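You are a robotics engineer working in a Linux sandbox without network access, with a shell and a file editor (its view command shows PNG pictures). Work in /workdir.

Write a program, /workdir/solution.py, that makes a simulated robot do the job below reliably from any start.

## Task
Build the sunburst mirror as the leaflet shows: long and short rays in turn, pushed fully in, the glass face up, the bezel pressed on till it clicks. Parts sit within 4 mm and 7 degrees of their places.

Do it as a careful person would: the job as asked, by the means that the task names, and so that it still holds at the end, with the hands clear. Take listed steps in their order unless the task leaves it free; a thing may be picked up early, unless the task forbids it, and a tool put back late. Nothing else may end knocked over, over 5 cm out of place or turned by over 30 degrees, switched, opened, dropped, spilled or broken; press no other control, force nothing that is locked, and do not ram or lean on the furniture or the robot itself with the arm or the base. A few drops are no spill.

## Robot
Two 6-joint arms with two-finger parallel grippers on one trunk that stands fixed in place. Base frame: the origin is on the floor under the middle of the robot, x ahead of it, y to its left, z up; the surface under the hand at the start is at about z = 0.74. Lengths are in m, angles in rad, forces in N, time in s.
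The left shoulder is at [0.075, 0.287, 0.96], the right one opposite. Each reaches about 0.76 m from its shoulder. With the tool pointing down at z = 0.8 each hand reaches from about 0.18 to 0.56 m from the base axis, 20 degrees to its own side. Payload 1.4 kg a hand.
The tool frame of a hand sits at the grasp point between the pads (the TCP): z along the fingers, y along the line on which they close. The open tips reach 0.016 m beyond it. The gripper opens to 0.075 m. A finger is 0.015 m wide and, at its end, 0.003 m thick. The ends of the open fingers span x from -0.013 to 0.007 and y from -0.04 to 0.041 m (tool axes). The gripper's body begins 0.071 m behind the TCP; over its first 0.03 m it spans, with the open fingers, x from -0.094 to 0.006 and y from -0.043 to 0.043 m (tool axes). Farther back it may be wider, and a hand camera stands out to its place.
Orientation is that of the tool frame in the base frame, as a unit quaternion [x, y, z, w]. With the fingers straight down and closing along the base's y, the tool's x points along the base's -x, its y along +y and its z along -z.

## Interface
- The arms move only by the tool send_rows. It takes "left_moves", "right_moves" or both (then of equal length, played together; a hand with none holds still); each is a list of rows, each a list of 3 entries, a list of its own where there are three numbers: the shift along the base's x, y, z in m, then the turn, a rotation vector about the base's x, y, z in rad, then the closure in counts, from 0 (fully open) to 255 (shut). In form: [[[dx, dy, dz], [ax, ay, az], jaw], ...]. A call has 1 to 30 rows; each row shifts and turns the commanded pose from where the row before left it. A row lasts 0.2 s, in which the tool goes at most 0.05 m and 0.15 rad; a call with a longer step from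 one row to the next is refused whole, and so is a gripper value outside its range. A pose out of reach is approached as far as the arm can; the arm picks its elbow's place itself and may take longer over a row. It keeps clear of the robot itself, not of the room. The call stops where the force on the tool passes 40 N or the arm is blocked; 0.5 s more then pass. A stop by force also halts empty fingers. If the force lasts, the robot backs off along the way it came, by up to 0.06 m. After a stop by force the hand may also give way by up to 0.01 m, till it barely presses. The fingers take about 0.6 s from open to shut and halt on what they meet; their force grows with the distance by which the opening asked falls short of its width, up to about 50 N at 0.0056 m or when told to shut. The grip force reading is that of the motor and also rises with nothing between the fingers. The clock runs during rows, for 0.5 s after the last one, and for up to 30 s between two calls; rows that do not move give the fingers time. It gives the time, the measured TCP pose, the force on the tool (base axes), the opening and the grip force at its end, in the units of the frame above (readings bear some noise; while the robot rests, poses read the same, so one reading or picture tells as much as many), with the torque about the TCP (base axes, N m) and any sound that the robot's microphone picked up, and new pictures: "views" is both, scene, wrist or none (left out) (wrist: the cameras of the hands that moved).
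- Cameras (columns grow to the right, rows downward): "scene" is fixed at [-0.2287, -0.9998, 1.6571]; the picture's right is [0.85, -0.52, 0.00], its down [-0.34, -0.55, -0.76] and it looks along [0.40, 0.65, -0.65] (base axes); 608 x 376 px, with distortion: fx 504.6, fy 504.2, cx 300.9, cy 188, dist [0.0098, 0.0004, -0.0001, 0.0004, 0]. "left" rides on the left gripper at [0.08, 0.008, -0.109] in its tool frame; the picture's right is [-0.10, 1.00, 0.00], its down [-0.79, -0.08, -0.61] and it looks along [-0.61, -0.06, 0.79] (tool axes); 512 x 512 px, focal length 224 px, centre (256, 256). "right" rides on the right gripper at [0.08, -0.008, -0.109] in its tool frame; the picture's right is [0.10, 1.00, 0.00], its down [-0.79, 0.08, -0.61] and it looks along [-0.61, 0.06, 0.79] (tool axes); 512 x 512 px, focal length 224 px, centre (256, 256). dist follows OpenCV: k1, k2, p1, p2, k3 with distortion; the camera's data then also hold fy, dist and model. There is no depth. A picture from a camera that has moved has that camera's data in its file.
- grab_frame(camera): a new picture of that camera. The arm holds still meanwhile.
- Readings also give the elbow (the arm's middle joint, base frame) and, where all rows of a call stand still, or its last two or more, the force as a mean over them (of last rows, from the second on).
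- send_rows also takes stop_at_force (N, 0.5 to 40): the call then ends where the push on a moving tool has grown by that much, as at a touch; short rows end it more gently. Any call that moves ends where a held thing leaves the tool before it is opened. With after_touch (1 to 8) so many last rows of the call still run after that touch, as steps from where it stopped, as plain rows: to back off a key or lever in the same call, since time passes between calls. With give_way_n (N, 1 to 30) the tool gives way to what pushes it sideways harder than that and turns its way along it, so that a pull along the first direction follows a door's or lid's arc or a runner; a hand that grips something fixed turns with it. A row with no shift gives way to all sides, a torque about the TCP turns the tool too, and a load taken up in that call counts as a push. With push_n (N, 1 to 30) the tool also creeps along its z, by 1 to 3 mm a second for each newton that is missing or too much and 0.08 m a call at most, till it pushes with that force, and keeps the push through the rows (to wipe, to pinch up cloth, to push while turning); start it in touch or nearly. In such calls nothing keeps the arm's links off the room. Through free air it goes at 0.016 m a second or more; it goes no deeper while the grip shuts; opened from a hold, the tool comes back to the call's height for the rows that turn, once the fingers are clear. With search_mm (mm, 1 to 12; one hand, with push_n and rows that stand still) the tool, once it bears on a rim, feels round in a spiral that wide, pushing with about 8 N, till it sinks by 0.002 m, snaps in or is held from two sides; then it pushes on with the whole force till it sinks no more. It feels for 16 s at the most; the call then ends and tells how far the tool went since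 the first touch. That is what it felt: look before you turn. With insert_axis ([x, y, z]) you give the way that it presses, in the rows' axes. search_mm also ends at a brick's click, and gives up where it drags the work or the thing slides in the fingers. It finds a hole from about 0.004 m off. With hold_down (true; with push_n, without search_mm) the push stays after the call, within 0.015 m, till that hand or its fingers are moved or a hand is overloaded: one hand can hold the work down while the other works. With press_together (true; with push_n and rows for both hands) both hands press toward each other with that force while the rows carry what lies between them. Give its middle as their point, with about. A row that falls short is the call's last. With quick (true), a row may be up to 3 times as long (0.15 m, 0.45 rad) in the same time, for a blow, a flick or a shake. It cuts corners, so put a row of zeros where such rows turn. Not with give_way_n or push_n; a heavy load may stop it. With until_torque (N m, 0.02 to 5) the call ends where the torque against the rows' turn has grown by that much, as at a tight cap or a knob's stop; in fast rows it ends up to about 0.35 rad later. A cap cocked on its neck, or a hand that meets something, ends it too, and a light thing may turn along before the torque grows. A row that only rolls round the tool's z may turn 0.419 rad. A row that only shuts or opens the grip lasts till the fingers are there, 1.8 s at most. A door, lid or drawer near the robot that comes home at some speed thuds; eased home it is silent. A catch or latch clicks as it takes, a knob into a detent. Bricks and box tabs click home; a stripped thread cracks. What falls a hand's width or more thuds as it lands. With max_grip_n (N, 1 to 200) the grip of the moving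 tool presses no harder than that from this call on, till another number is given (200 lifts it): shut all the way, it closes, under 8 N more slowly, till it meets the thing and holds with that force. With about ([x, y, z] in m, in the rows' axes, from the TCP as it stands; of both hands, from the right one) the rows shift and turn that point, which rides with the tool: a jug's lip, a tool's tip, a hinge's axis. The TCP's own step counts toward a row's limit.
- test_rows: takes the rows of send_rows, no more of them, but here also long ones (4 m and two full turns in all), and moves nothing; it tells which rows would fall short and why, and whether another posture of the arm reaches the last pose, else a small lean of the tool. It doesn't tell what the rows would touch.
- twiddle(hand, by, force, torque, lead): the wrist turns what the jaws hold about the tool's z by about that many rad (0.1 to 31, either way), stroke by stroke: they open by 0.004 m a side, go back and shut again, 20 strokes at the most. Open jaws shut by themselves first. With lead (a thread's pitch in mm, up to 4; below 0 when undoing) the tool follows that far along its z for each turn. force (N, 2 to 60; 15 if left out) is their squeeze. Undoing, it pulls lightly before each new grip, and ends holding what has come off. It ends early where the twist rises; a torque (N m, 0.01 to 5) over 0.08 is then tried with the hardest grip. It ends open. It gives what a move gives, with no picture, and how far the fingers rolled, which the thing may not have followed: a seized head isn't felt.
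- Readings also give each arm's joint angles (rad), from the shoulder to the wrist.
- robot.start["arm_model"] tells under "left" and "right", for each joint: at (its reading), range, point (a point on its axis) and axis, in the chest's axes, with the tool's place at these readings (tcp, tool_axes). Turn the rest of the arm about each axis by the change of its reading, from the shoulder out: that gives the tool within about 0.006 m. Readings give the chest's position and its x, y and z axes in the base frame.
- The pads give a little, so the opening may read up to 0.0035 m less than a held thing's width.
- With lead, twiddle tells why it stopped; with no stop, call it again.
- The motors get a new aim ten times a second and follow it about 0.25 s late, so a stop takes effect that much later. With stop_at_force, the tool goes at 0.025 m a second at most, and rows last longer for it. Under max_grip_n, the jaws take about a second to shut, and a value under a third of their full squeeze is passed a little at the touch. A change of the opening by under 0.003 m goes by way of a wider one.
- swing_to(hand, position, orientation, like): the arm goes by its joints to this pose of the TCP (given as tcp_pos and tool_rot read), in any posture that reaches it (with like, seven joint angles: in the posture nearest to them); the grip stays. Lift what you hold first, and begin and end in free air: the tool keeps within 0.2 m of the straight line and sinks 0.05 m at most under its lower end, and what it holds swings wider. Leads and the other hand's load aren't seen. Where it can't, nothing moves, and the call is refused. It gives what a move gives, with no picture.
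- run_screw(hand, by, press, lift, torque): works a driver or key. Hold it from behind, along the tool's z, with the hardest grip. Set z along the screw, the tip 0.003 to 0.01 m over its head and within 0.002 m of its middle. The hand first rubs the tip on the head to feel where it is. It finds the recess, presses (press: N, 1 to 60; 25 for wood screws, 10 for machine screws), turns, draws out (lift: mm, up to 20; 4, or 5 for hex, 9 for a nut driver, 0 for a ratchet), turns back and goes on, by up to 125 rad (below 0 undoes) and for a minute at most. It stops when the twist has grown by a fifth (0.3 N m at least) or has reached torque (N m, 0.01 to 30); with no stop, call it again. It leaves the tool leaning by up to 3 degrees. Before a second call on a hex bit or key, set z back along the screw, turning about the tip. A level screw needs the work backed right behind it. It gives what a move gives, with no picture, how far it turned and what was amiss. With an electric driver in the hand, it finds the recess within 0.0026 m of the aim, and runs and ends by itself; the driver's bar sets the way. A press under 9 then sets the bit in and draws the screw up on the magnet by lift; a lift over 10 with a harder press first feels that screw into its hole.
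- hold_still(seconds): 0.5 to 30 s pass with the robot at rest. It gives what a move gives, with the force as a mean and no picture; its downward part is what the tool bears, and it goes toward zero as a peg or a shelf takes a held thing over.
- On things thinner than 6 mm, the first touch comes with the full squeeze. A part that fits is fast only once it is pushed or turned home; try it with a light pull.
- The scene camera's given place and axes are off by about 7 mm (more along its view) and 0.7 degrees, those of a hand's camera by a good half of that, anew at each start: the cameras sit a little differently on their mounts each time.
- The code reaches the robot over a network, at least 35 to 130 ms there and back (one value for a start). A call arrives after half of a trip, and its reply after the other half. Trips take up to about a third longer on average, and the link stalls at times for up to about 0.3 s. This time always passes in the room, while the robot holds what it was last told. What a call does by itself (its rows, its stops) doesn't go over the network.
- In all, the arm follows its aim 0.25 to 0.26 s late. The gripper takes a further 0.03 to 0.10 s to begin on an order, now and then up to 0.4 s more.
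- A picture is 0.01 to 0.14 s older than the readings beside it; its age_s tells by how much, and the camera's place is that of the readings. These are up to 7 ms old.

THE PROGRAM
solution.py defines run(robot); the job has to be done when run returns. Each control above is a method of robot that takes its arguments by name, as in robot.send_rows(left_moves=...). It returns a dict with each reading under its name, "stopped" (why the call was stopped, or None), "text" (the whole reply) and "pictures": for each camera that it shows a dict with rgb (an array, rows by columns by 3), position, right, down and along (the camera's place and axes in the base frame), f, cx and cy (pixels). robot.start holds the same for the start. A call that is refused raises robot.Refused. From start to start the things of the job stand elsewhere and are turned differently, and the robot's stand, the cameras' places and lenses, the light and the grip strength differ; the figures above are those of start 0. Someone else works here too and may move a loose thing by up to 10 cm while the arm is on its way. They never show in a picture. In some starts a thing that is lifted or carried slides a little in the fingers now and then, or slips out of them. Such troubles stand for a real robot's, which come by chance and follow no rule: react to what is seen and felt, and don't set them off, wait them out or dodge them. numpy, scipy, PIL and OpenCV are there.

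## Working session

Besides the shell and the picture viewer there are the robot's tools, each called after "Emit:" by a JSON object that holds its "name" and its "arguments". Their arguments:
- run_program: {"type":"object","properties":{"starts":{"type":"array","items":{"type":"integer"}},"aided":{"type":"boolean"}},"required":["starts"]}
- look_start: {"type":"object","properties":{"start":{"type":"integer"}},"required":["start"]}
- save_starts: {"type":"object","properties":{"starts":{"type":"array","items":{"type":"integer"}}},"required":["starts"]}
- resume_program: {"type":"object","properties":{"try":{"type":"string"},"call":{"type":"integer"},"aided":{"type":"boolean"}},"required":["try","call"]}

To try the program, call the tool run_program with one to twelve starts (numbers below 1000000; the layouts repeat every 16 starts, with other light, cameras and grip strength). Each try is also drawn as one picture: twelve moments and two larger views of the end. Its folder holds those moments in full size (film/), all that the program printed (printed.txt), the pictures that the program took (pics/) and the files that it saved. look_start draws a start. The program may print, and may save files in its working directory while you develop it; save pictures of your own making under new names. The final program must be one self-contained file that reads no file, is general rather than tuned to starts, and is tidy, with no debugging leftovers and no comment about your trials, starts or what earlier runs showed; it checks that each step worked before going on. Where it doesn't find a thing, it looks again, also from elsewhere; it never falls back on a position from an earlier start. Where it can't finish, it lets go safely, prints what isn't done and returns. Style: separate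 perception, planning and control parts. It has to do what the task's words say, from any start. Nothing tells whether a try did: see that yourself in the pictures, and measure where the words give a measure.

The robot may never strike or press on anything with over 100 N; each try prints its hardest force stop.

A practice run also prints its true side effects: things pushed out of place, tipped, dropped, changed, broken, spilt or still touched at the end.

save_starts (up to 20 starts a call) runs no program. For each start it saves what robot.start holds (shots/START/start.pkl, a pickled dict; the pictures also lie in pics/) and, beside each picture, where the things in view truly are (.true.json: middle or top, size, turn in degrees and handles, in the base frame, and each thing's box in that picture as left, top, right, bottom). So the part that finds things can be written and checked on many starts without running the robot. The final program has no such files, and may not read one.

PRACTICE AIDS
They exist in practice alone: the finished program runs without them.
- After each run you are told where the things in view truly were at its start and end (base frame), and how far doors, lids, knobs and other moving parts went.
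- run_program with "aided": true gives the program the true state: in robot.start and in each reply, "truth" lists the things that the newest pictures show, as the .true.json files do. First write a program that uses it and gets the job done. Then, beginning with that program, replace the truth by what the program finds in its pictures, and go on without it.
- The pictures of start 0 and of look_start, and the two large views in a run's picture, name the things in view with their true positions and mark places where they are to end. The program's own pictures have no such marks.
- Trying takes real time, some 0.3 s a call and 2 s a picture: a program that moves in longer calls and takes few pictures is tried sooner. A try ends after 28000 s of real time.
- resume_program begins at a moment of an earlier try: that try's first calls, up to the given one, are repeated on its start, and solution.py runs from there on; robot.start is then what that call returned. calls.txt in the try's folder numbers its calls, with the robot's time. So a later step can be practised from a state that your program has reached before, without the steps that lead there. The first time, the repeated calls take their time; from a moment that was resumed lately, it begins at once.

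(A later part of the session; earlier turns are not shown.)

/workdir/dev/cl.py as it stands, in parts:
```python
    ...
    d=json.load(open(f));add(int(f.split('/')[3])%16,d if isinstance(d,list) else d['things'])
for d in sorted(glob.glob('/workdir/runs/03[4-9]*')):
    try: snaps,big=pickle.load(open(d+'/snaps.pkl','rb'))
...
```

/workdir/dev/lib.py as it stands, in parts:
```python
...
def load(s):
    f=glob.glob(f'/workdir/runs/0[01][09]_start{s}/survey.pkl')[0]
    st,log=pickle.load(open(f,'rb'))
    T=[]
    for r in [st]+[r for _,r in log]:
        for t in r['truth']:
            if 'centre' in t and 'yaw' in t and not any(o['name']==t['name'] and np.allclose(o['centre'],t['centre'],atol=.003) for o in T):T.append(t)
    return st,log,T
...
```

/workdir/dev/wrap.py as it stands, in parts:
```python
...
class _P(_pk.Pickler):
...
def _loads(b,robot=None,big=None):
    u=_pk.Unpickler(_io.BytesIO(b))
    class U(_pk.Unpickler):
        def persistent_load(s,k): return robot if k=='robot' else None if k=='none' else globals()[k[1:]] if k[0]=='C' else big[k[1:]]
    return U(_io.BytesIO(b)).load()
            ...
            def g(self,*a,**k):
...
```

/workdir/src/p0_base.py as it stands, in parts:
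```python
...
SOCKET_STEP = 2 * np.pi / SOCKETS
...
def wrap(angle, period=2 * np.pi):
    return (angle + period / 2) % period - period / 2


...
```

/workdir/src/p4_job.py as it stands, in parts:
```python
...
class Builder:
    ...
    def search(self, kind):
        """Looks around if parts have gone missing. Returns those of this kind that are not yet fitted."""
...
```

Emit:
{"name": "run_program", "arguments": {"starts": [137,153,169,145,139,147,142,149,143,135,136,138], "aided": true}}

```text
start 137: the program ran to its end; ended at 1464 s after 730 calls; force stops 0; side effects: none; picture: runs/048_start137/film.png
truly, at the start (base frame, m): mirror hub middle [0.397, -0.019, 0.752], turned 14.0 degrees; long gold ray middle [0.276, 0.002, 0.746], turned 98.0 degrees; short teal ray middle [0.376, -0.425, 0.746], turned -76.0 degrees; long gold ray middle [0.193, -0.026, 0.746], turned -76.0 degrees; short teal ray middle [0.24, -0.15, 0.746], turned 143.0 degrees; long gold ray middle [0.199, 0.335, 0.746], turned 27.0 degrees; short teal ray middle [0.28, -0.28, 0.746], turned -79.0 degrees; long gold ray middle [0.432, 0.451, 0.746], turned 33.0 degrees; short teal ray middle [0.397, -0.191, 0.746], turned -27.0 degrees; long gold ray middle [0.26, 0.145, 0.746], turned -5.0 degrees; short teal ray middle [0.546, -0.328, 0.746], turned 144.0 degrees; long gold ray middle [0.422, 0.204, 0.746], turned 124.0 degrees; short teal ray middle [0.333, -0.244, 0.746], turned -82.0 degrees; round mirror middle [0.333, 0.261, 0.747], turned -172.0 degrees; gold bezel middle [0.281, -0.436, 0.752], turned -118.0 degrees; leaflet middle [0.559, -0.005, 0.887], turned -92.0 degrees
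truly, at the end (base frame, m): mirror hub middle [0.326, -0.001, 0.752], turned -106.0 degrees; long gold ray middle [0.235, -0.024, 0.75], turned -165.0 degrees; short teal ray middle [0.402, -0.023, 0.75], turned -17.0 degrees; long gold ray middle [0.262, 0.066, 0.75], turned 134.0 degrees; short teal ray middle [0.269, -0.056, 0.75], turned -136.0 degrees; long gold ray middle [0.353, 0.089, 0.75], turned 72.0 degrees; short teal ray middle [0.308, 0.077, 0.75], turned 103.0 degrees; long gold ray middle [0.417, 0.021, 0.75], turned 14.0 degrees; short teal ray middle [0.384, 0.054, 0.75], turned 43.0 degrees; long gold ray middle [0.39, -0.068, 0.75], turned -46.0 degrees; short teal ray middle [0.345, -0.078, 0.75], turned -76.0 degrees; long gold ray middle [0.301, -0.091, 0.75], turned -105.0 degrees; short teal ray middle [0.25, 0.021, 0.75], turned 163.0 degrees; round mirror middle [0.326, -0.002, 0.769], turned 158.0 degrees; gold bezel middle [0.326, -0.001, 0.775], turned -121.0 degrees; stopper pack middle [0.235, 0.51, 0.75], turned -95.0 degrees
truly, parts that move: brown mailer right inner wall turns from 90 (shut) to 0 (open) degrees: -0 at the start, -0 to -0 on the way, -0 at the end
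The sunburst mirror is built.
real [1364.  302.] calls 730 failures 0

start 153: the program ran to its end; ended at 1480 s after 721 calls; force stops 0; side effects: none; picture: runs/048_start153/film.png
truly, at the start (base frame, m): mirror hub middle [0.397, -0.019, 0.752], turned 14.0 degrees; long gold ray middle [0.276, 0.002, 0.746], turned 98.0 degrees; short teal ray middle [0.376, -0.425, 0.746], turned -76.0 degrees; long gold ray middle [0.193, -0.026, 0.746], turned -76.0 degrees; short teal ray middle [0.24, -0.15, 0.746], turned 143.0 degrees; long gold ray middle [0.199, 0.335, 0.746], turned 27.0 degrees; short teal ray middle [0.28, -0.28, 0.746], turned -79.0 degrees; long gold ray middle [0.432, 0.451, 0.746], turned 33.0 degrees; short teal ray middle [0.397, -0.191, 0.746], turned -27.0 degrees; long gold ray middle [0.26, 0.145, 0.746], turned -5.0 degrees; short teal ray middle [0.546, -0.328, 0.746], turned 144.0 degrees; long gold ray middle [0.422, 0.204, 0.746], turned 124.0 degrees; short teal ray middle [0.333, -0.244, 0.746], turned -82.0 degrees; round mirror middle [0.333, 0.261, 0.747], turned -172.0 degrees; gold bezel middle [0.281, -0.436, 0.752], turned -118.0 degrees; leaflet middle [0.559, -0.005, 0.887], turned -92.0 degrees
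truly, at the end (base frame, m): mirror hub middle [0.328, -0.002, 0.752], turned -105.0 degrees; long gold ray middle [0.237, -0.027, 0.75], turned -164.0 degrees; short teal ray middle [0.404, -0.022, 0.75], turned -15.0 degrees; long gold ray middle [0.261, 0.063, 0.75], turned 137.0 degrees; short teal ray middle [0.271, -0.059, 0.75], turned -134.0 degrees; long gold ray middle [0.351, 0.089, 0.75], turned 75.0 degrees; short teal ray middle [0.384, 0.054, 0.75], turned 44.0 degrees; long gold ray middle [0.417, 0.023, 0.75], turned 15.0 degrees; short teal ray middle [0.307, 0.075, 0.75], turned 105.0 degrees; long gold ray middle [0.393, -0.068, 0.75], turned -46.0 degrees; short teal ray middle [0.349, -0.078, 0.75], turned -74.0 degrees; long gold ray middle [0.304, -0.093, 0.75], turned -104.0 degrees; short teal ray middle [0.25, 0.019, 0.75], turned 164.0 degrees; round mirror middle [0.327, -0.002, 0.769], turned 160.0 degrees; gold bezel middle [0.328, -0.002, 0.775], turned -121.0 degrees; stopper pack middle [0.235, 0.51, 0.75], turned -95.0 degrees
The sunburst mirror is built.
real [1345.  291.] calls 721 failures 0

start 169: the program ran to its end; ended at 1835 s after 858 calls; force stops 0; side effects: none; picture: runs/048_start169/film.png
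truly, at the start (base frame, m): mirror hub middle [0.397, -0.019, 0.752], turned 14.0 degrees; long gold ray middle [0.276, 0.002, 0.746], turned 98.0 degrees; short teal ray middle [0.376, -0.425, 0.746], turned -76.0 degrees; long gold ray middle [0.193, -0.026, 0.746], turned -76.0 degrees; short teal ray middle [0.24, -0.15, 0.746], turned 143.0 degrees; long gold ray middle [0.199, 0.335, 0.746], turned 27.0 degrees; short teal ray middle [0.28, -0.28, 0.746], turned -79.0 degrees; long gold ray middle [0.432, 0.451, 0.746], turned 33.0 degrees; short teal ray middle [0.397, -0.191, 0.746], turned -27.0 degrees; long gold ray middle [0.26, 0.145, 0.746], turned -5.0 degrees; short teal ray middle [0.546, -0.328, 0.746], turned 144.0 degrees; long gold ray middle [0.422, 0.204, 0.746], turned 124.0 degrees; short teal ray middle [0.333, -0.244, 0.746], turned -82.0 degrees; round mirror middle [0.333, 0.261, 0.747], turned -172.0 degrees; gold bezel middle [0.281, -0.436, 0.752], turned -118.0 degrees; leaflet middle [0.559, -0.005, 0.887], turned -92.0 degrees
truly, at the end (base frame, m): mirror hub middle [0.333, -0.001, 0.752], turned -105.0 degrees; long gold ray middle [0.243, -0.026, 0.75], turned -164.0 degrees; short teal ray middle [0.409, -0.021, 0.75], turned -15.0 degrees; long gold ray middle [0.266, 0.064, 0.75], turned 136.0 degrees; short teal ray middle [0.276, -0.059, 0.75], turned -134.0 degrees; long gold ray middle [0.356, 0.089, 0.75], turned 76.0 degrees; short teal ray middle [0.311, 0.076, 0.75], turned 107.0 degrees; long gold ray middle [0.424, 0.024, 0.75], turned 15.0 degrees; short teal ray middle [0.388, 0.055, 0.75], turned 46.0 degrees; long gold ray middle [0.399, -0.066, 0.75], turned -45.0 degrees; short teal ray middle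 [0.354, -0.077, 0.75], turned -74.0 degrees; long gold ray middle [0.309, -0.093, 0.75], turned -104.0 degrees; short teal ray middle [0.254, 0.02, 0.75], turned 166.0 degrees; round mirror middle [0.332, -0.001, 0.769], turned 131.0 degrees; gold bezel middle [0.333, -0.001, 0.775], turned -115.0 degrees; stopper pack middle [0.235, 0.51, 0.75], turned -95.0 degrees
truly, parts that move: brown mailer right inner wall turns from 90 (shut) to 0 (open) degrees: -0 at the start, -0 to -0 on the way, -0 at the end; brown mailer right wall top turns from 90 (shut) to 0 (open) degrees: -0 at the start, -0 to -0 on the way, -0 at the end
The sunburst mirror is built.
real [1545.  337.] calls 858 failures 1

start 145: the program ran to its end; ended at 1301 s after 635 calls; force stops 0; side effects: none; picture: runs/048_start145/film.png
truly, at the start (base frame, m): mirror hub middle [0.365, 0.022, 0.752], turned 61.0 degrees; long gold ray middle [0.363, 0.47, 0.746], turned 130.0 degrees; short teal ray middle [0.436, -0.127, 0.746], turned 54.0 degrees; long gold ray middle [0.32, 0.217, 0.746], turned -87.0 degrees; short teal ray middle [0.379, -0.203, 0.746], turned -154.0 degrees; long gold ray middle [0.266, 0.256, 0.746], turned 87.0 degrees; short teal ray middle [0.326, -0.11, 0.746], turned 5.0 degrees; long gold ray middle [0.427, 0.575, 0.746], turned -153.0 degrees; short teal ray middle [0.286, -0.306, 0.746], turned 125.0 degrees; long gold ray middle [0.242, 0.101, 0.746], turned 97.0 degrees; short teal ray middle [0.25, -0.209, 0.746], turned -59.0 degrees; long gold ray middle [0.258, 0.453, 0.746], turned 68.0 degrees; short teal ray middle [0.506, 0.059, 0.746], turned -28.0 degrees; round mirror middle [0.465, 0.226, 0.747], turned -114.0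 degrees; gold bezel middle [0.569, -0.325, 0.752], turned 33.0 degrees; leaflet middle [0.632, 0.099, 0.887], turned -91.0 degrees
truly, at the end (base frame, m): mirror hub middle [0.363, 0.007, 0.752], turned -105.0 degrees; long gold ray middle [0.386, 0.098, 0.75], turned 76.0 degrees; short teal ray middle [0.342, 0.083, 0.75], turned 106.0 degrees; long gold ray middle [0.339, -0.084, 0.75], turned -105.0 degrees; long gold ray middle [0.272, -0.018, 0.75], turned -165.0 degrees; short teal ray middle [0.307, -0.051, 0.75], turned -134.0 degrees; long gold ray middle [0.429, -0.059, 0.75], turned -45.0 degrees; short teal ray middle [0.384, -0.069, 0.75], turned -75.0 degrees; long gold ray middle [0.297, 0.072, 0.75], turned 135.0 degrees; short teal ray middle [0.419, 0.063, 0.75], turned 45.0 degrees; long gold ray middle [0.453, 0.032, 0.75], turned 16.0 degrees; short teal ray middle [0.441, -0.014, 0.75], turned -15.0 degrees; round mirror middle [0.363, 0.006, 0.769], turned -54.0 degrees; gold bezel middle [0.363, 0.007, 0.775], turned 7.0 degrees; oak table top middle [0.35, -0.55, 0.796], turned -90.0 degrees; stopper pack middle [0.285, 0.61, 0.75], turned -95.0 degrees
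The sunburst mirror is built.
real [1223.  263.] calls 635 failures 1

start 139: the program ran to its end; ended at 1383 s after 665 calls; force stops 0; side effects: none; picture: runs/048_start139/film.png
truly, at the start (base frame, m): mirror hub middle [0.39, -0.02, 0.752], turned -90.0 degrees; long gold ray middle [0.437, 0.288, 0.746], turned -176.0 degrees; short teal ray middle [0.505, -0.172, 0.746], turned 83.0 degrees; long gold ray middle [0.266, 0.07, 0.746], turned -48.0 degrees; short teal ray middle [0.408, -0.136, 0.746], turned -29.0 degrees; long gold ray middle [0.439, 0.405, 0.746], turned 67.0 degrees; short teal ray middle [0.407, -0.26, 0.746], turned -170.0 degrees; long gold ray middle [0.421, 0.074, 0.746], turned 6.0 degrees; short teal ray middle [0.354, -0.193, 0.746], turned -178.0 degrees; long gold ray middle [0.459, 0.16, 0.746], turned -23.0 degrees; short teal ray middle [0.242, -0.456, 0.746], turned 154.0 degrees; long gold ray middle [0.531, 0.31, 0.746], turned 78.0 degrees; short teal ray middle [0.26, -0.221, 0.746], turned -66.0 degrees; round mirror middle [0.322, 0.369, 0.747], turned 120.0 degrees; gold bezel middle [0.454, -0.407, 0.752], turned 146.0 degrees; stopper pack middle [0.285, 0.51, 0.75], turned -95.0 degrees
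truly, at the end (base frame, m): mirror hub middle [0.352, 0.003, 0.752], turned -103.0 degrees; long gold ray middle [0.33, -0.088, 0.75], turned -103.0 degrees; short teal ray middle [0.429, -0.015, 0.75], turned -13.0 degrees; long gold ray middle [0.284, 0.067, 0.75], turned 137.0 degrees; short teal ray middle [0.275, 0.022, 0.75], turned 166.0 degrees; long gold ray middle [0.442, 0.029, 0.75], turned 16.0 degrees; short teal ray middle [0.329, 0.079, 0.75], turned 107.0 degrees; long gold ray middle [0.375, 0.095, 0.75], turned 75.0 degrees; short teal ray middle [0.297, -0.055, 0.75], turned -134.0 degrees; long gold ray middle [0.263, -0.023, 0.75], turned -163.0 degrees; short teal ray middle [0.375, -0.073, 0.75], turned -73.0 degrees; long gold ray middle [0.42, -0.062, 0.75], turned -44.0 degrees; short teal ray middle [0.406, 0.061, 0.75], turned 47.0 degrees; round mirror middle [0.352, 0.003, 0.769], turned 63.0 degrees; gold bezel middle [0.352, 0.003, 0.775], turned -161.0 degrees; brown mailer right inner wall middle [0.33, 0.631, 0.741], turned to -0.0 degrees (shut 90.0, open 0.0)
truly, parts that move: brown mailer right inner wall turns from 90 (shut) to 0 (open) degrees: -0 at the start, -0 to -0 on the way, -0 at the end
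The sunburst mirror is built.
real [1310.  291.] calls 665 failures 1

start 147: the program ran to its end; ended at 1608 s after 751 calls; force stops 0; side effects: none; picture: runs/048_start147/film.png
truly, at the start (base frame, m): mirror hub middle [0.312, -0.063, 0.752], turned -25.0 degrees; long gold ray middle [0.266, 0.198, 0.746], turned -25.0 degrees; short teal ray middle [0.248, -0.241, 0.746], turned 68.0 degrees; long gold ray middle [0.404, 0.114, 0.746], turned -5.0 degrees; short teal ray middle [0.373, -0.344, 0.746], turned -7.0 degrees; long gold ray middle [0.42, 0.27, 0.746], turned 85.0 degrees; short teal ray middle [0.49, -0.111, 0.746], turned -26.0 degrees; long gold ray middle [0.491, 0.178, 0.746], turned -8.0 degrees; short teal ray middle [0.587, -0.268, 0.746], turned 56.0 degrees; long gold ray middle [0.371, 0.461, 0.746], turned 107.0 degrees; short teal ray middle [0.474, -0.367, 0.746], turned -38.0 degrees; long gold ray middle [0.285, 0.107, 0.746], turned -156.0 degrees; short teal ray middle [0.37, 0.166, 0.746], turned -176.0 degrees; round mirror middle [0.449, 0.041, 0.747], turned -71.0 degrees; gold bezel middle [0.429, -0.242, 0.752], turned -83.0 degrees; leaflet middle [0.623, 0.039, 0.887], turned -91.0 degrees
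truly, at the end (base frame, m): mirror hub middle [0.372, 0.004, 0.752], turned -45.0 degrees; long gold ray middle [0.305, 0.07, 0.75], turned 136.0 degrees; short teal ray middle [0.315, -0.053, 0.75], turned -135.0 degrees; long gold ray middle [0.348, -0.087, 0.75], turned -105.0 degrees; short teal ray middle [0.294, 0.025, 0.75], turned 164.0 degrees; long gold ray middle [0.396, 0.095, 0.75], turned 74.0 degrees; short teal ray middle [0.351, 0.081, 0.75], turned 104.0 degrees; long gold ray middle [0.461, 0.029, 0.75], turned 15.0 degrees; short teal ray middle [0.393, -0.072, 0.75], turned -74.0 degrees; long gold ray middle [0.437, -0.061, 0.75], turned -44.0 degrees; short teal ray middle [0.428, 0.06, 0.75], turned 44.0 degrees; long gold ray middle [0.282, -0.02, 0.75], turned -166.0 degrees; short teal ray middle [0.449, -0.017, 0.75], turned -16.0 degrees; round mirror middle [0.372, 0.004, 0.769], turned -103.0 degrees; gold bezel middle [0.372, 0.004, 0.775], turned -53.0 degrees; stopper pack middle [0.285, 0.56, 0.75], turned -95.0 degrees
truly, parts that move: brown mailer right inner wall turns from 90 (shut) to 0 (open) degrees: -0 at the start, -0 to -0 on the way, -0 at the end
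The sunburst mirror is built.
real [1428.  302.] calls 751 failures 0

start 142: the program ran to its end; ended at 1530 s after 733 calls; force stops 0; side effects: none; picture: runs/048_start142/film.png
truly, at the start (base frame, m): mirror hub middle [0.479, -0.146, 0.752], turned 179.0 degrees; long gold ray middle [0.306, 0.248, 0.746], turned -119.0 degrees; short teal ray middle [0.309, -0.348, 0.746], turned -10.0 degrees; long gold ray middle [0.234, 0.325, 0.746], turned -107.0 degrees; short teal ray middle [0.46, -0.28, 0.746], turned 135.0 degrees; long gold ray middle [0.398, 0.479, 0.746], turned -15.0 degrees; short teal ray middle [0.343, -0.196, 0.746], turned 27.0 degrees; long gold ray middle [0.332, 0.029, 0.746], turned 157.0 degrees; short teal ray middle [0.577, -0.31, 0.746], turned 64.0 degrees; long gold ray middle [0.45, 0.025, 0.746], turned -43.0 degrees; short teal ray middle [0.448, -0.417, 0.746], turned 29.0 degrees; long gold ray middle [0.465, 0.129, 0.746], turned 145.0 degrees; short teal ray middle [0.245, -0.436, 0.746], turned -21.0 degrees; round mirror middle [0.371, 0.371, 0.747], turned 127.0 degrees; gold bezel middle [0.337, -0.07, 0.752], turned -99.0 degrees; stopper pack middle [0.285, 0.51, 0.75], turned -95.0 degrees
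truly, at the end (base frame, m): mirror hub middle [0.367, 0.003, 0.752], turned -164.0 degrees; long gold ray middle [0.301, 0.068, 0.75], turned 136.0 degrees; short teal ray middle [0.345, 0.08, 0.75], turned 108.0 degrees; long gold ray middle [0.434, -0.061, 0.75], turned -43.0 degrees; short teal ray middle [0.291, 0.022, 0.75], turned 167.0 degrees; long gold ray middle [0.457, 0.029, 0.75], turned 17.0 degrees; short teal ray middle [0.313, -0.054, 0.75], turned -134.0 degrees; long gold ray middle [0.345, -0.087, 0.75], turned -104.0 degrees; short teal ray middle [0.444, -0.017, 0.75], turned -15.0 degrees; long gold ray middle [0.39, 0.093, 0.75], turned 76.0 degrees; short teal ray middle [0.422, 0.06, 0.75], turned 47.0 degrees; long gold ray middle [0.278, -0.021, 0.75], turned -166.0 degrees; short teal ray middle [0.389, -0.073, 0.75], turned -74.0 degrees; round mirror middle [0.367, 0.002, 0.769], turned 69.0 degrees; gold bezel middle [0.367, 0.003, 0.775], turned -127.0 degrees; stopper pack middle [0.285, 0.51, 0.75], turned -95.0 degrees
truly, parts that move: brown mailer right inner wall turns from 90 (shut) to 0 (open) degrees: -0 at the start, -0 to -0 on the way, -0 at the end; brown mailer right wall top turns from 90 (shut) to 0 (open) degrees: -0 at the start, -0 to -0 on the way, -0 at the end
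The sunburst mirror is built.
real [1415.  290.] calls 733 failures 1

start 149: the program ran to its end; ended at 1441 s after 691 calls; force stops 0; side effects: none; picture: runs/048_start149/film.png
truly, at the start (base frame, m): mirror hub middle [0.53, 0.081, 0.752], turned -1.0 degrees; long gold ray middle [0.31, 0.406, 0.746], turned -86.0 degrees; short teal ray middle [0.435, -0.029, 0.746], turned -171.0 degrees; long gold ray middle [0.295, 0.305, 0.746], turned 10.0 degrees; short teal ray middle [0.381, 0.041, 0.746], turned -119.0 degrees; long gold ray middle [0.48, 0.212, 0.746], turned -51.0 degrees; short teal ray middle [0.59, -0.305, 0.746], turned -179.0 degrees; long gold ray middle [0.41, 0.374, 0.746], turned -78.0 degrees; short teal ray middle [0.413, -0.115, 0.746], turned -9.0 degrees; long gold ray middle [0.52, -0.138, 0.746], turned -64.0 degrees; short teal ray middle [0.458, -0.351, 0.746], turned 112.0 degrees; long gold ray middle [0.301, 0.082, 0.746], turned -52.0 degrees; short teal ray middle [0.682, -0.286, 0.746], turned 165.0 degrees; round mirror middle [0.519, 0.345, 0.747], turned -86.0 degrees; gold bezel middle [0.353, -0.362, 0.752], turned -153.0 degrees; leaflet middle [0.684, 0.026, 0.887], turned -91.0 degrees
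truly, at the end (base frame, m): mirror hub middle [0.375, -0.004, 0.752], turned 44.0 degrees; long gold ray middle [0.307, -0.068, 0.75], turned -137.0 degrees; short teal ray middle [0.298, -0.024, 0.75], turned -166.0 degrees; long gold ray middle [0.464, -0.029, 0.75], turned -14.0 degrees; long gold ray middle [0.441, 0.061, 0.75], turned 45.0 degrees; short teal ray middle [0.43, -0.062, 0.75], turned -46.0 degrees; long gold ray middle [0.398, -0.094, 0.75], turned -75.0 degrees; short teal ray middle [0.32, 0.052, 0.75], turned 134.0 degrees; long gold ray middle [0.285, 0.021, 0.75], turned 164.0 degrees; short teal ray middle [0.353, -0.081, 0.75], turned -106.0 degrees; short teal ray middle [0.451, 0.015, 0.75], turned 15.0 degrees; round mirror middle [0.374, -0.005, 0.769], turned -142.0 degrees; gold bezel middle [0.375, -0.004, 0.775], turned -91.0 degrees; stopper pack middle [0.335, 0.56, 0.75], turned -95.0 degrees; oak table top middle [0.4, -0.6, 0.796], turned -90.0 degrees; leaflet middle [0.679, 0.53, 0.887], turned -90.0 degrees
The sunburst mirror is built.
real [1431.  291.] calls 691 failures 0

start 143: the program ran to its end; ended at 1409 s after 688 calls; force stops 0; side effects: none; picture: runs/048_start143/film.png
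truly, at the start (base frame, m): mirror hub middle [0.503, 0.073, 0.752], turned -73.0 degrees; long gold ray middle [0.395, 0.387, 0.746], turned -123.0 degrees; short teal ray middle [0.366, -0.26, 0.746], turned -178.0 degrees; long gold ray middle [0.347, 0.276, 0.746], turned 31.0 degrees; short teal ray middle [0.419, -0.177, 0.746], turned 138.0 degrees; long gold ray middle [0.457, 0.528, 0.746], turned -166.0 degrees; short teal ray middle [0.557, -0.073, 0.746], turned 43.0 degrees; long gold ray middle [0.633, 0.229, 0.746], turned -96.0 degrees; short teal ray middle [0.335, -0.107, 0.746], turned 85.0 degrees; long gold ray middle [0.436, 0.19, 0.746], turned -2.0 degrees; short teal ray middle [0.338, 0.096, 0.746], turned 153.0 degrees; long gold ray middle [0.626, 0.108, 0.746], turned -113.0 degrees; short teal ray middle [0.482, -0.362, 0.746], turned 173.0 degrees; round mirror middle [0.543, 0.422, 0.747], turned 81.0 degrees; gold bezel middle [0.52, -0.211, 0.752], turned -84.0 degrees; leaflet middle [0.733, 0.099, 0.887], turned -90.0 degrees
truly, at the end (base frame, m): mirror hub middle [0.414, 0.002, 0.752], turned -45.0 degrees; long gold ray middle [0.324, -0.023, 0.75], turned -164.0 degrees; short teal ray middle [0.338, 0.022, 0.75], turned 165.0 degrees; long gold ray middle [0.347, 0.067, 0.75], turned 136.0 degrees; short teal ray middle [0.358, -0.054, 0.75], turned -135.0 degrees; long gold ray middle [0.504, 0.026, 0.75], turned 15.0 degrees; short teal ray middle [0.47, 0.058, 0.75], turned 45.0 degrees; long gold ray middle [0.391, -0.089, 0.75], turned -104.0 degrees; short teal ray middle [0.394, 0.078, 0.75], turned 104.0 degrees; long gold ray middle [0.438, 0.093, 0.75], turned 75.0 degrees; short teal ray middle [0.491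, -0.018, 0.75], turned -15.0 degrees; long gold ray middle [0.481, -0.063, 0.75], turned -44.0 degrees; short teal ray middle [0.435, -0.074, 0.75], turned -74.0 degrees; round mirror middle [0.414, 0.001, 0.769], turned -33.0 degrees; gold bezel middle [0.414, 0.002, 0.775], turned -59.0 degrees; oak table top middle [0.45, -0.55, 0.796], turned -90.0 degrees
The sunburst mirror is built.
real [1427.  292.] calls 688 failures 0

start 135: the program ran to its end; ended at 1397 s after 686 calls; force stops 0; side effects: none; picture: runs/048_start135/film.png
truly, at the start (base frame, m): mirror hub middle [0.481, -0.029, 0.752], turned 180.0 degrees; long gold ray middle [0.367, 0.013, 0.746], turned 103.0 degrees; short teal ray middle [0.297, -0.078, 0.746], turned 177.0 degrees; long gold ray middle [0.292, 0.0, 0.746], turned -81.0 degrees; short teal ray middle [0.311, -0.24, 0.746], turned -19.0 degrees; long gold ray middle [0.382, 0.213, 0.746], turned -179.0 degrees; short teal ray middle [0.256, -0.407, 0.746], turned -58.0 degrees; long gold ray middle [0.334, 0.355, 0.746], turned -159.0 degrees; short teal ray middle [0.454, -0.156, 0.746], turned -2.0 degrees; long gold ray middle [0.455, 0.084, 0.746], turned -14.0 degrees; short teal ray middle [0.333, -0.296, 0.746], turned -11.0 degrees; long gold ray middle [0.504, 0.159, 0.746], turned -37.0 degrees; short teal ray middle [0.467, -0.323, 0.746], turned 114.0 degrees; round mirror middle [0.46, 0.349, 0.747], turned 73.0 degrees; gold bezel middle [0.465, -0.513, 0.752], turned 124.0 degrees; stopper pack middle [0.285, 0.46, 0.75], turned -95.0 degrees
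truly, at the end (base frame, m): mirror hub middle [0.367, -0.003, 0.752], turned 135.0 degrees; long gold ray middle [0.342, -0.093, 0.75], turned -105.0 degrees; short teal ray middle [0.444, -0.024, 0.75], turned -15.0 degrees; long gold ray middle [0.3, 0.063, 0.75], turned 135.0 degrees; short teal ray middle [0.291, 0.018, 0.75], turned 165.0 degrees; short teal ray middle [0.387, -0.079, 0.75], turned -75.0 degrees; long gold ray middle [0.434, -0.069, 0.75], turned -44.0 degrees; short teal ray middle [0.31, -0.059, 0.75], turned -135.0 degrees; long gold ray middle [0.276, -0.027, 0.75], turned -164.0 degrees; short teal ray middle [0.346, 0.074, 0.75], turned 106.0 degrees; long gold ray middle [0.457, 0.022, 0.75], turned 15.0 degrees; short teal ray middle [0.423, 0.053, 0.75], turned 44.0 degrees; round mirror middle [0.366, -0.003, 0.769], turned -72.0 degrees; gold bezel middle [0.367, -0.003, 0.775], turned -153.0 degrees; stopper pack middle [0.285, 0.46, 0.75], turned -95.0 degrees; brown mailer right inner wall middle [0.33, 0.581, 0.741], turned to -0.0 degrees (shut 90.0, open 0.0)
truly, parts that move: brown mailer right inner wall turns from 90 (shut) to 0 (open) degrees: -0 at the start, -0 to -0 on the way, -0 at the end
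The sunburst mirror is built.
real [1401.  300.] calls 686 failures 0

start 136: the program ran to its end; ended at 1367 s after 672 calls; force stops 0; side effects: none; picture: runs/048_start136/film.png
truly, at the start (base frame, m): mirror hub middle [0.37, -0.005, 0.752], turned -88.0 degrees; long gold ray middle [0.494, 0.269, 0.746], turned -157.0 degrees; short teal ray middle [0.507, -0.026, 0.746], turned 127.0 degrees; long gold ray middle [0.358, 0.521, 0.746], turned 176.0 degrees; short teal ray middle [0.392, -0.133, 0.746], turned 11.0 degrees; long gold ray middle [0.541, 0.076, 0.746], turned -119.0 degrees; short teal ray middle [0.307, 0.186, 0.746], turned -154.0 degrees; long gold ray middle [0.491, 0.153, 0.746], turned 5.0 degrees; short teal ray middle [0.457, -0.21, 0.746], turned -176.0 degrees; long gold ray middle [0.486, 0.45, 0.746], turned 7.0 degrees; short teal ray middle [0.579, -0.274, 0.746], turned 14.0 degrees; long gold ray middle [0.357, 0.28, 0.746], turned 17.0 degrees; short teal ray middle [0.532, -0.119, 0.746], turned -144.0 degrees; round mirror middle [0.355, 0.42, 0.747], turned -180.0 degrees; gold bezel middle [0.367, -0.407, 0.752], turned 118.0 degrees; oak table top middle [0.4, -0.55, 0.796], turned -90.0 degrees
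truly, at the end (base frame, m): mirror hub middle [0.368, 0.0, 0.752], turned -45.0 degrees; long gold ray middle [0.277, -0.024, 0.75], turned -165.0 degrees; short teal ray middle [0.347, 0.077, 0.75], turned 105.0 degrees; long gold ray middle [0.457, 0.024, 0.75], turned 14.0 degrees; short teal ray middle [0.291, 0.021, 0.75], turned 166.0 degrees; long gold ray middle [0.301, 0.066, 0.75], turned 135.0 degrees; short teal ray middle [0.444, -0.021, 0.75], turned -17.0 degrees; long gold ray middle [0.344, -0.09, 0.75], turned -105.0 degrees; short teal ray middle [0.424, 0.056, 0.75], turned 44.0 degrees; long gold ray middle [0.433, -0.066, 0.75], turned -46.0 degrees; short teal ray middle [0.388, -0.076, 0.75], turned -74.0 degrees; long gold ray middle [0.393, 0.091, 0.75], turned 74.0 degrees; short teal ray middle [0.312, -0.056, 0.75], turned -135.0 degrees; round mirror middle [0.367, 0.0, 0.769], turned 122.0 degrees; gold bezel middle [0.368, 0.0, 0.775], turned 146.0 degrees; oak table top middle [0.4, -0.55, 0.796], turned -90.0 degrees
truly, parts that move: brown mailer right inner wall turns from 90 (shut) to 0 (open) degrees: -0 at the start, -0 to -0 on the way, -0 at the end
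The sunburst mirror is built.
real [1362.  287.] calls 672 failures 1

start 138: the program ran to its end; ended at 1478 s after 731 calls; force stops 0; side effects: none; picture: runs/048_start138/film.png
truly, at the start (base frame, m): mirror hub middle [0.426, 0.065, 0.752], turned 14.0 degrees; long gold ray middle [0.423, 0.208, 0.746], turned -96.0 degrees; short teal ray middle [0.508, -0.265, 0.746], turned 127.0 degrees; long gold ray middle [0.341, 0.33, 0.746], turned -109.0 degrees; short teal ray middle [0.575, 0.043, 0.746], turned 84.0 degrees; long gold ray middle [0.548, 0.354, 0.746], turned -114.0 degrees; short teal ray middle [0.391, -0.059, 0.746], turned 138.0 degrees; long gold ray middle [0.566, 0.184, 0.746], turned -174.0 degrees; short teal ray middle [0.402, -0.165, 0.746], turned 9.0 degrees; long gold ray middle [0.476, 0.259, 0.746], turned 108.0 degrees; short teal ray middle [0.59, -0.24, 0.746], turned 85.0 degrees; long gold ray middle [0.568, 0.471, 0.746], turned 164.0 degrees; short teal ray middle [0.543, -0.12, 0.746], turned -46.0 degrees; round mirror middle [0.418, 0.444, 0.747], turned 118.0 degrees; gold bezel middle [0.346, -0.268, 0.752], turned 93.0 degrees; oak table top middle [0.45, -0.55, 0.796], turned -90.0 degrees
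truly, at the end (base frame, m): mirror hub middle [0.414, 0.002, 0.752], turned -40.0 degrees; long gold ray middle [0.502, 0.034, 0.75], turned 20.0 degrees; short teal ray middle [0.466, 0.062, 0.75], turned 49.0 degrees; long gold ray middle [0.341, 0.061, 0.75], turned 142.0 degrees; short teal ray middle [0.493, -0.012, 0.75], turned -10.0 degrees; long gold ray middle [0.398, -0.089, 0.75], turned -101.0 degrees; short teal ray middle [0.387, 0.076, 0.75], turned 110.0 degrees; long gold ray middle [0.327, -0.03, 0.75], turned -160.0 degrees; short teal ray middle [0.363, -0.06, 0.75], turned -130.0 degrees; long gold ray middle [0.43, 0.094, 0.75], turned 80.0 degrees; short teal ray middle [0.442, -0.073, 0.75], turned -68.0 degrees; long gold ray middle [0.487, -0.059, 0.75], turned -39.0 degrees; short teal ray middle [0.337, 0.015, 0.75], turned 172.0 degrees; round mirror middle [0.414, 0.001, 0.769], turned 56.0 degrees; gold bezel middle [0.414, 0.002, 0.775], turned 153.0 degrees; oak table top middle [0.45, -0.55, 0.796], turned -90.0 degrees
truly, parts that move: brown mailer right inner wall turns from 90 (shut) to 0 (open) degrees: -0 at the start, -0 to -0 on the way, -0 at the end
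The sunburst mirror is built.
real [1392.  281.] calls 731 failures 0
```

```bash
cd /workdir; dev/f 048; cd dev; sed -i "s/runs\/03\[4-9\]\*/runs\/0[345][4-9]*/" cl.py; cp clutter.pkl clutter0.pkl; python3 cl.py | grep ^048; cp clutter0.pkl clutter.pkl; grep -c PARTS16 ../runs/048*/log.txt | cut -d/ -f3- | paste -sd' '
```

```text
== 048_start135 enter 12 miss 0 reseat 1 around 0
675 HEARD snap
== 048_start136 enter 13 miss 0 reseat 0 around 0
107 hub has moved w=16.0|660 HEARD snap
== 048_start137 enter 12 miss 0 reseat 3 around 1
719 HEARD snap
== 048_start138 enter 12 miss 0 reseat 4 around 0
701 HEARD snap
== 048_start139 enter 13 miss 1 reseat 1 around 0
324 short ray is not in the fingers w=0.0|653 HEARD snap
== 048_start142 enter 12 miss 0 reseat 7 around 0
515 short ray is not in the fingers w=7.2|703 HEARD snap
== 048_start143 enter 12 miss 0 reseat 0 around 0
675 HEARD snap
== 048_start145 enter 12 miss 0 reseat 2 around 0
60 short ray gone w=50.0|624 HEARD snap
== 048_start147 enter 12 miss 0 reseat 5 around 0
716 HEARD snap
== 048_start149 enter 12 miss 0 reseat 5 around 0
678 HEARD snap
== 048_start153 enter 12 miss 0 reseat 2 around 1
708 HEARD snap
== 048_start169 enter 12 miss 0 reseat 11 around 2
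220 long ray is not in the fingers w=1.9|795 HEARD snap
048_start135/log.txt:0 048_start136/log.txt:0 048_start137/log.txt:0 048_start138/log.txt:59 048_start139/log.txt:0 048_start142/log.txt:0 048_start143/log.txt:0 048_start145/log.txt:0 048_start147/log.txt:0 048_start149/log.txt:0 048_start153/log.txt:0 048_start169/log.txt:0
```

```bash
cd /workdir; cp -r src dev/src_048; W=150 dev/l 048 139:316:334 142:506:530 169:208:232 | grep -v trim; cat > dev/fin.py <<'E'
import pickle,glob,sys,numpy as np
for d in sorted(glob.glob('/workdir/runs/%s*'%sys.argv[1])):
    snaps,_=pickle.load(open(d+'/snaps.pkl','rb'));T=[s[3] for s in snaps if s[0]=='look'][-1]
    h=[t for t in T if t['name']=='mirror hub'][0];g=[];a=[];tl=[]
    for t in T:
        if t['name'].endswith('ray'):
            v=np.subtract(t['centre'],h['centre'])[:2];g.append(np.hypot(*v)*1e3-(92.65 if 'long' in t['name'] else 78.55));a.append((t['yaw']-h['yaw']+15)%30-15);tl.append(t['tilt'])
    print(d[14:],len(g),'gap max %.1f mean %.1f'%(max(g),np.mean(g)),'yaw',np.abs(a).max(),'tilt',max(tl),[t['tilt'] for t in T if t['name'] in('round mirror','gold bezel')])
E
python3 dev/fin.py 048; grep -h "^.*= \[" runs/048_start169/log.txt | sed 's/  */ /g'
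```

```text
== 139
319 look r z55.3 off(-2.9 -0.2 -0.2) w75.0 n0 hubmove[0.4 1.3]/-0.0 err[9 -3]/-0.2
319 take short@[362 -195]/-177 right c0.4 [18 0 -4][180 0 0] ->[406 -85]/-62
321 look r z58.0 off(-0.1 -0.2 -0.7) w50.0 n5 hubmove[2.1 1.3]/-0.2 err[11 -1]/-0.4
324 FAILURE the short ray is not in the fingers as it should be w=0.0
324 let_go
328 look r z113.1 off(0.4 -0.3 -0.5) w75.0 n5 hubmove[-1.4 -0.6]/0.2 err[10 -2]/-0.2
328 fit_ray short
328 take short@[417 -196]/-177 right c0.6 [18 0 -4][180 0 0] ->[406 -84]/-62
330 look r z56.3 off(0.3 0.1 -0.3) w50.0 n4 hubmove[-0.0 1.1]/-0.2 err[10 -1]/-0.4
334 carry_over [406 -83 746][-62 0 0]
== 142
508 look r z54.1 off(-4.7 -0.3 0.0) w75.0 n0 hubmove[-1.5 1.9]/0.5 err[-8 -1]/-0.0
508 take short@[237 -442]/-21 right c1.9 [25 0 -4][40 0 0] ->[406 -79]/-62
510 look r z60.6 off(-1.1 -0.0 0.1) w51.0 n1
515 FAILURE the short ray is not in the fingers as it should be w=7.2
515 let_go
515 lay_aside (0.85, -0.85, 0)
517 set_down [277 -414 754][-26 -49 0]
523 look r z84.7 off(0.2 0.5 0.1) w75.0 n2
523 fit_ray short
523 take short@[269 -418]/-21 right c1.2 [25 0 -4][20 0 0] ->[406 -79]/-62
525 look r z59.0 off(0.3 0.1 -0.1) w50.0 n2
528 carry_over [406 -79 746][-62 0 0]
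== 169
208 look l z69.3 off(-3.1 0.2 0.1) w74.5 n0 hubmove[0.2 0.7]/-0.2 err[-5 5]/1.0
215 look l z54.5 off(-4.5 0.0 0.2) w74.9 n2 hubmove[0.1 -0.1]/0.5 err[-5 4]/0.4
215 take long@[367 319]/144 left c0.4 [18 0 -4][180 0 0] ->[368 86]/62
217 look l z59.6 off(-1.5 -0.6 0.3) w50.2 n3 hubmove[-0.5 -4.1]/0.3 err[-6 -0]/0.7
220 FAILURE the long ray is not in the fingers as it should be w=1.9
220 let_go
224 look l z112.8 off(-1.5 -0.3 0.2) w74.9 n3
224 fit_ray long
224 take long@[418 267]/137 left c0.9 [18 0 -3][180 0 -24] ->[367 82]/63
226 look l z56.0 off(-2.1 -0.3 0.0) w50.2 n1 hubmove[0.9 2.0]/-0.2 err[-5 2]/0.6
230 carry_over [368 84 746][63 0 0]
048_start135 12 gap max 1.7 mean 1.0 yaw 1.0 tilt 2 [0, 0]
048_start136 12 gap max 1.7 mean 0.7 yaw 2.0 tilt 2 [0, 0]
048_start137 12 gap max 1.5 mean 0.8 yaw 2.0 tilt 2 [0, 0]
048_start138 12 gap max 2.5 mean 0.9 yaw 2.0 tilt 2 [0, 0]
048_start139 12 gap max 2.2 mean 1.0 yaw 2.0 tilt 2 [0, 0]
048_start142 12 gap max 1.5 mean 0.4 yaw 2.0 tilt 2 [0, 0]
048_start143 12 gap max 1.5 mean 0.7 yaw 1.0 tilt 2 [0, 0]
048_start145 12 gap max 2.2 mean 1.0 yaw 2.0 tilt 2 [0, 0]
048_start147 12 gap max 2.2 mean 1.0 yaw 1.0 tilt 2 [0, 0]
048_start149 12 gap max 1.5 mean 0.5 yaw 2.0 tilt 2 [0, 0]
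048_start153 12 gap max 2.2 mean 1.0 yaw 2.0 tilt 2 [0, 0]
048_start169 12 gap max 3.2 mean 1.1 yaw 2.0 tilt 2 [0, 0]
 625 1305 = [1.5 -0.4 2.2 -0.8 -0.5 -0.4 2.5 0.5 2.3 2.3 2.2 1.6]
 688 1458 = [1.2 -0.6 -1.3 -1.3 -1.2 -0.4 -0.4 0.6 -0.6 2.5 2.1 1.3]
 706 1504 = [1.5 -0.0 0.7 -0.4 0.0 -0.4 0.0 1.0 0.8 2.0 3.2 1.6]
 806 1697 = [1.3 0.0 -1.0 0.1 1.1 -0.0 0.1 1.6 0.6 2.3 2.4 1.4]
 839 1788 = [1.5 -0.7 -0.6 -0.7 -0.6 -0.2 0.1 1.2 0.3 3.2 0.4 1.7]
 857 1830 = [1.5 0.5 -0.2 -0.2 0.8 0.1 0.1 1.4 0.5 2.3 -0.3 1.7]
```

```bash
cd /workdir; python3 dev/rs.py 048 | cut -c1-200; cat dev/rs.py
```

```text
048_start135 7 2.2 -> 0.5  580 1172 take short@[280 24]/164 right c0.9 [18 0 -4][ 0 0 -12] ->[296 19]/165
048_start137 8 2.2 -> -1.1  608 1215 take long@[255 70]/136 right c0.9 [18 0 -3][ 0 0 -24] ->[276 50]/136
048_start137 9 1.8 -> 1.0  619 1242 take short@[247 26]/165 right c2.7 [25 0 -2][ 0 10 -24] ->[262 22]/165
048_start137 2 3.3 -> 1.0  627 1256 take long@[390 -63]/-43 right c0.4 [18 0 -4][ 0 0 -12] ->[367 -41]/-45
048_start138 7 2.3 -> 0.4  579 1162 take short@[332 24]/168 right c0.9 [18 0 -4][ 0 0 12] ->[348 21]/166
048_start138 8 3.7 -> 0.6  590 1188 take long@[315 -24]/-163 left c0.8 [18 0 -4][ 0 0 12] ->[347 -14]/-164
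048_start138 9 2.4 -> 0.7  599 1212 take short@[354 -55]/-134 left c0.2 [18 0 -4][0 0 0] ->[366 -42]/-134
048_start138 10 2.1 -> -0.7  713 1432 take long@[392 -91]/-99 left c0.3 [18 0 -4][ 0 0 -12] ->[397 -61]/-101
048_start139 4 1.5 -> 0.6  565 1168 take long@[267 -24]/-163 left c1.4 [18 0 -3][ 0 -10 -12] ->[296 -15]/-164
048_start142 4 1.5 -> 1.0  573 1174 take long@[291 70]/136 right c0.7 [18 0 -4][ 0 0 -12] ->[312 49]/136
048_start142 5 2.8 -> -0.4  583 1200 take short@[281 23]/164 right c0.7 [18 0 -4][ 0 0 -12] ->[297 19]/166
048_start142 6 4.0 -> 0.4  591 1214 take long@[265 -23]/-164 left c0.9 [18 0 -4][ 0 0 -12] ->[298 -14]/-164
048_start142 10 3.4 -> 0.0  600 1239 take long@[426 -63]/-45 left c0.3 [18 0 -4][ 0 0 -12] ->[403 -40]/-44
048_start142 7 1.6 -> -0.0  608 1258 take short@[303 -50]/-133 left c0.2 [18 0 -4][0 0 0] ->[313 -39]/-134
048_start142 8 1.6 -> -0.8  616 1274 take long@[335 -86]/-104 left c0.1 [18 0 -4][0 0 0] ->[342 -57]/-104
048_start142 4 2.1 -> 0.4  713 1477 take long@[289 73]/135 right c0.7 [18 0 -4][ 0 0 -12] ->[311 51]/136
048_start145 8 4.1 -> 0.2  532 1082 take long@[288 71]/137 right c0.6 [9 0 -4][0 0 0] ->[312 49]/135
048_start145 2 1.8 -> -0.6  542 1105 take long@[426 -63]/-46 right c0.2 [18 0 -4][0 0 0] ->[405 -42]/-45
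048_start147 2 2.2 -> -1.2  595 1255 take long@[453 27]/14 left c0.3 [18 0 -4][ 0 0 -12] ->[422 19]/16
048_start147 7 1.8 -> 1.2  604 1276 take short@[281 24]/166 right c2.6 [25 0 -3][ 0 10 -12] ->[297 20]/166
048_start147 8 2.6 -> -0.1  613 1298 take long@[268 -22]/-164 left c0.9 [9 0 -4][0 0 0] ->[299 -14]/-165
048_start147 0 1.8 -> -0.5  623 1325 take long@[428 -66]/-46 left c0.4 [18 0 -3][ 0 0 -24] ->[407 -44]/-45
048_start147 7 2.0 -> 1.9  729 1543 take short@[283 23]/165 right c2.1 [9 0 -3][ 0 10 0] ->[299 19]/165
048_start149 8 1.7 -> 0.2  550 1148 take long@[393 -96]/-75 right c0.3 [18 0 -4][0 0 0] ->[385 -66]/-75
048_start149 6 1.9 -> -0.1  558 1164 take long@[305 -70]/-135 left c0.5 [18 0 -4][0 0 0] ->[326 -48]/-135
048_start149 5 2.6 -> 0.1  568 1186 take short@[293 -21]/-167 left c0.7 [9 0 -4][0 0 0] ->[310 -17]/-166
048_start149 4 2.9 -> 0.7  576 1200 take long@[280 24]/164 right c0.8 [9 0 -4][0 0 0] ->[310 15]/164
048_start149 3 3.8 -> -0.3  585 1224 take short@[315 57]/137 right c0.2 [18 0 -4][0 0 0] ->[329 44]/135
048_start153 8 2.6 -> -1.2  602 1234 take long@[253 69]/136 right c0.9 [18 0 -3][ 0 0 -24] ->[275 48]/135
048_start153 10 1.6 -> 1.1  612 1258 take long@[234 -19]/-167 left c6.6 [25 0 -2][ 0 -10 -35] ->[262 -12]/-165
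048_start169 6 2.5 -> -0.4  625 1305 take long@[345 96]/76 left c0.4 [18 0 -4][0 0 0] ->[338 66]/76
048_start169 8 2.3 -> -0.6  634 1326 take long@[255 69]/134 right c0.9 [18 0 -3][ 0 0 -24] ->[277 48]/135
048_start169 9 2.3 -> 2.5  644 1350 take short@[245 25]/164 right c2.9 [18 0 -2][ 0 10 -24] ->[261 21]/165
048_start169 10 2.2 -> 2.1  652 1364 take long@[232 -22]/-165 left c5.6 [25 0 -2][ 0 -10 -35] ->[260 -14]/-165
048_start169 2 2.2 -> -1.3  661 1390 take long@[390 -65]/-44 left c0.2 [18 0 -4][ 0 0 -12] ->[368 -44]/-46
048_start169 11 1.6 -> 1.3  669 1408 take short@[266 -54]/-135 left c1.4 [18 0 -3][ 0 0 -35] ->[277 -43]/-135
048_start169 9 2.5 -> 2.0  688 1458 take short@[245 23]/164 right c2.9 [18 0 -2][ 0 10 -24] ->[261 18]/165
048_start169 10 3.2 -> 2.4  706 1504 take long@[233 -22]/-165 left c5.4 [25 0 -2][ 0 -10 -35] ->[263 -14]/-165
048_start169 9 2.3 -> 3.2  806 1697 take short@[248 25]/166 right c3.0 [25 0 -2][ 0 10 -24] ->[264 21]/165
048_start169 10 2.4 -> 0.4  816 1722 take long@[233 -22]/-165 left c9.3 [18 0 -2][ 0 -20 -24] ->[261 -14]/-165
048_start169 9 3.2 -> 2.3  839 1788 take short@[248 22]/165 right c3.0 [25 0 -2][ 0 10 -24] ->[265 18]/166
import glob,re,sys
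for f in sorted(sum([glob.glob('/workdir/runs/%s*/log.txt'%p) for p in sys.argv[1:]],[])):
    L=open(f).read().split('\n');gaps=None;pend=[]
    for i,l in enumerate(L):
        m=re.search(r'= \[([-\d. inf]+)\]$',l)
        if m and len(m.group(1).split())==12:
            g=[float(x) for x in m.group(1).split()]
            for n,t,g0 in pend: print(f.split('/')[-2][:12],n,'%.1f -> %.1f'%(g0,g[n]),t)
            gaps=g;pend=[]
        m=re.search(r'reseat_ray (\d+)',l)
        if m and gaps: pend.append((int(m.group(1)),re.sub(r'\s+',' ',L[i+1])[:85],gaps[int(m.group(1))]))
```

```bash
cd /workdir/dev; cat > ga.py <<'E'
from rl import *
import re
E=[]
for d in sorted(sum([glob.glob('/workdir/runs/%s*'%p) for p in sys.argv[1:]],[])):
    snaps,big=pickle.load(open(d+'/snaps.pkl','rb'));big=_loads(big);L={s[1]:s for s in snaps if s[0]=='look'}
    for l in open(d+'/log.txt'):
        m=re.search(r'= \[([-\d. inf]+)\]$',l)
        if m and len(m.group(1).split())==12:
            g=[float(x) for x in m.group(1).split()];s=L[int(l.split()[0])];S=_loads(s[2],None,big).scene;T=s[3]
            h=[t for t in T if t['name']=='mirror hub'][0]
            for t in T:
                if t['name'].endswith('ray'):
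                    v=np.subtract(t['centre'],h['centre'])[:2];a=np.arctan2(v[1],v[0]);n=int(round(wrap(a-S.hub.yaw)/SOCKET_STEP))%12
                    E.append((n%2,np.degrees(a),g[n],np.hypot(*v)*1e3-(78.55 if n%2 else 92.65),int(d.split('start')[1]),s[1],n))
E=np.array(E);E=E[np.isfinite(E[:,2])];e=E[:,2]-E[:,3]
for k in (0,1): print(k,len(e[E[:,0]==k]),e[E[:,0]==k].mean().round(2),e[E[:,0]==k].std().round(2),'true pct',np.percentile(E[E[:,0]==k,3],(5,25,50,75,95)))
for a in range(-165,180,30): m=np.abs(E[:,1]-a)<15;print(a,'%.1f %.1f true %.1f'%(e[m].mean(),e[m].std(),E[m,3].mean()),end=' | ')
print();print(E[np.argsort(e)[:6]])
E
python3 ga.py 048 039
```

```text
0 462 -0.51 0.9 true pct [-0.25  0.44  1.09  1.71  2.81]
1 462 -0.5 0.73 true pct [-0.21  0.34  0.85  1.47  2.55]
-165 0.1 0.7 true 1.1 | -135 -0.5 0.6 true 1.2 | -105 -0.7 0.6 true 1.2 | -75 -0.6 0.5 true 0.4 | -45 -0.7 1.0 true 1.3 | -15 -1.2 0.5 true 1.0 | 15 -1.2 0.8 true 1.1 | 45 -0.7 0.6 true 0.7 | 75 -0.9 0.6 true 1.2 | 105 -0.2 0.6 true 0.9 | 135 0.3 0.7 true 1.0 | 165 0.2 0.7 true 1.7 | 
[[  0.   -33.2    1.1    4.15 103.   758.     0.  ]
 [  0.   -32.2    0.4    3.07 103.   731.     0.  ]
 [  1.    14.56  -1.6    1.01 149.   550.    11.  ]
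 [  0.    19.2   -1.     1.59 138.   616.     2.  ]
 [  0.    27.65  -0.4    2.18  96.   711.     2.  ]
 [  0.    26.83   0.1    2.61 104.   916.     4.  ]]
```

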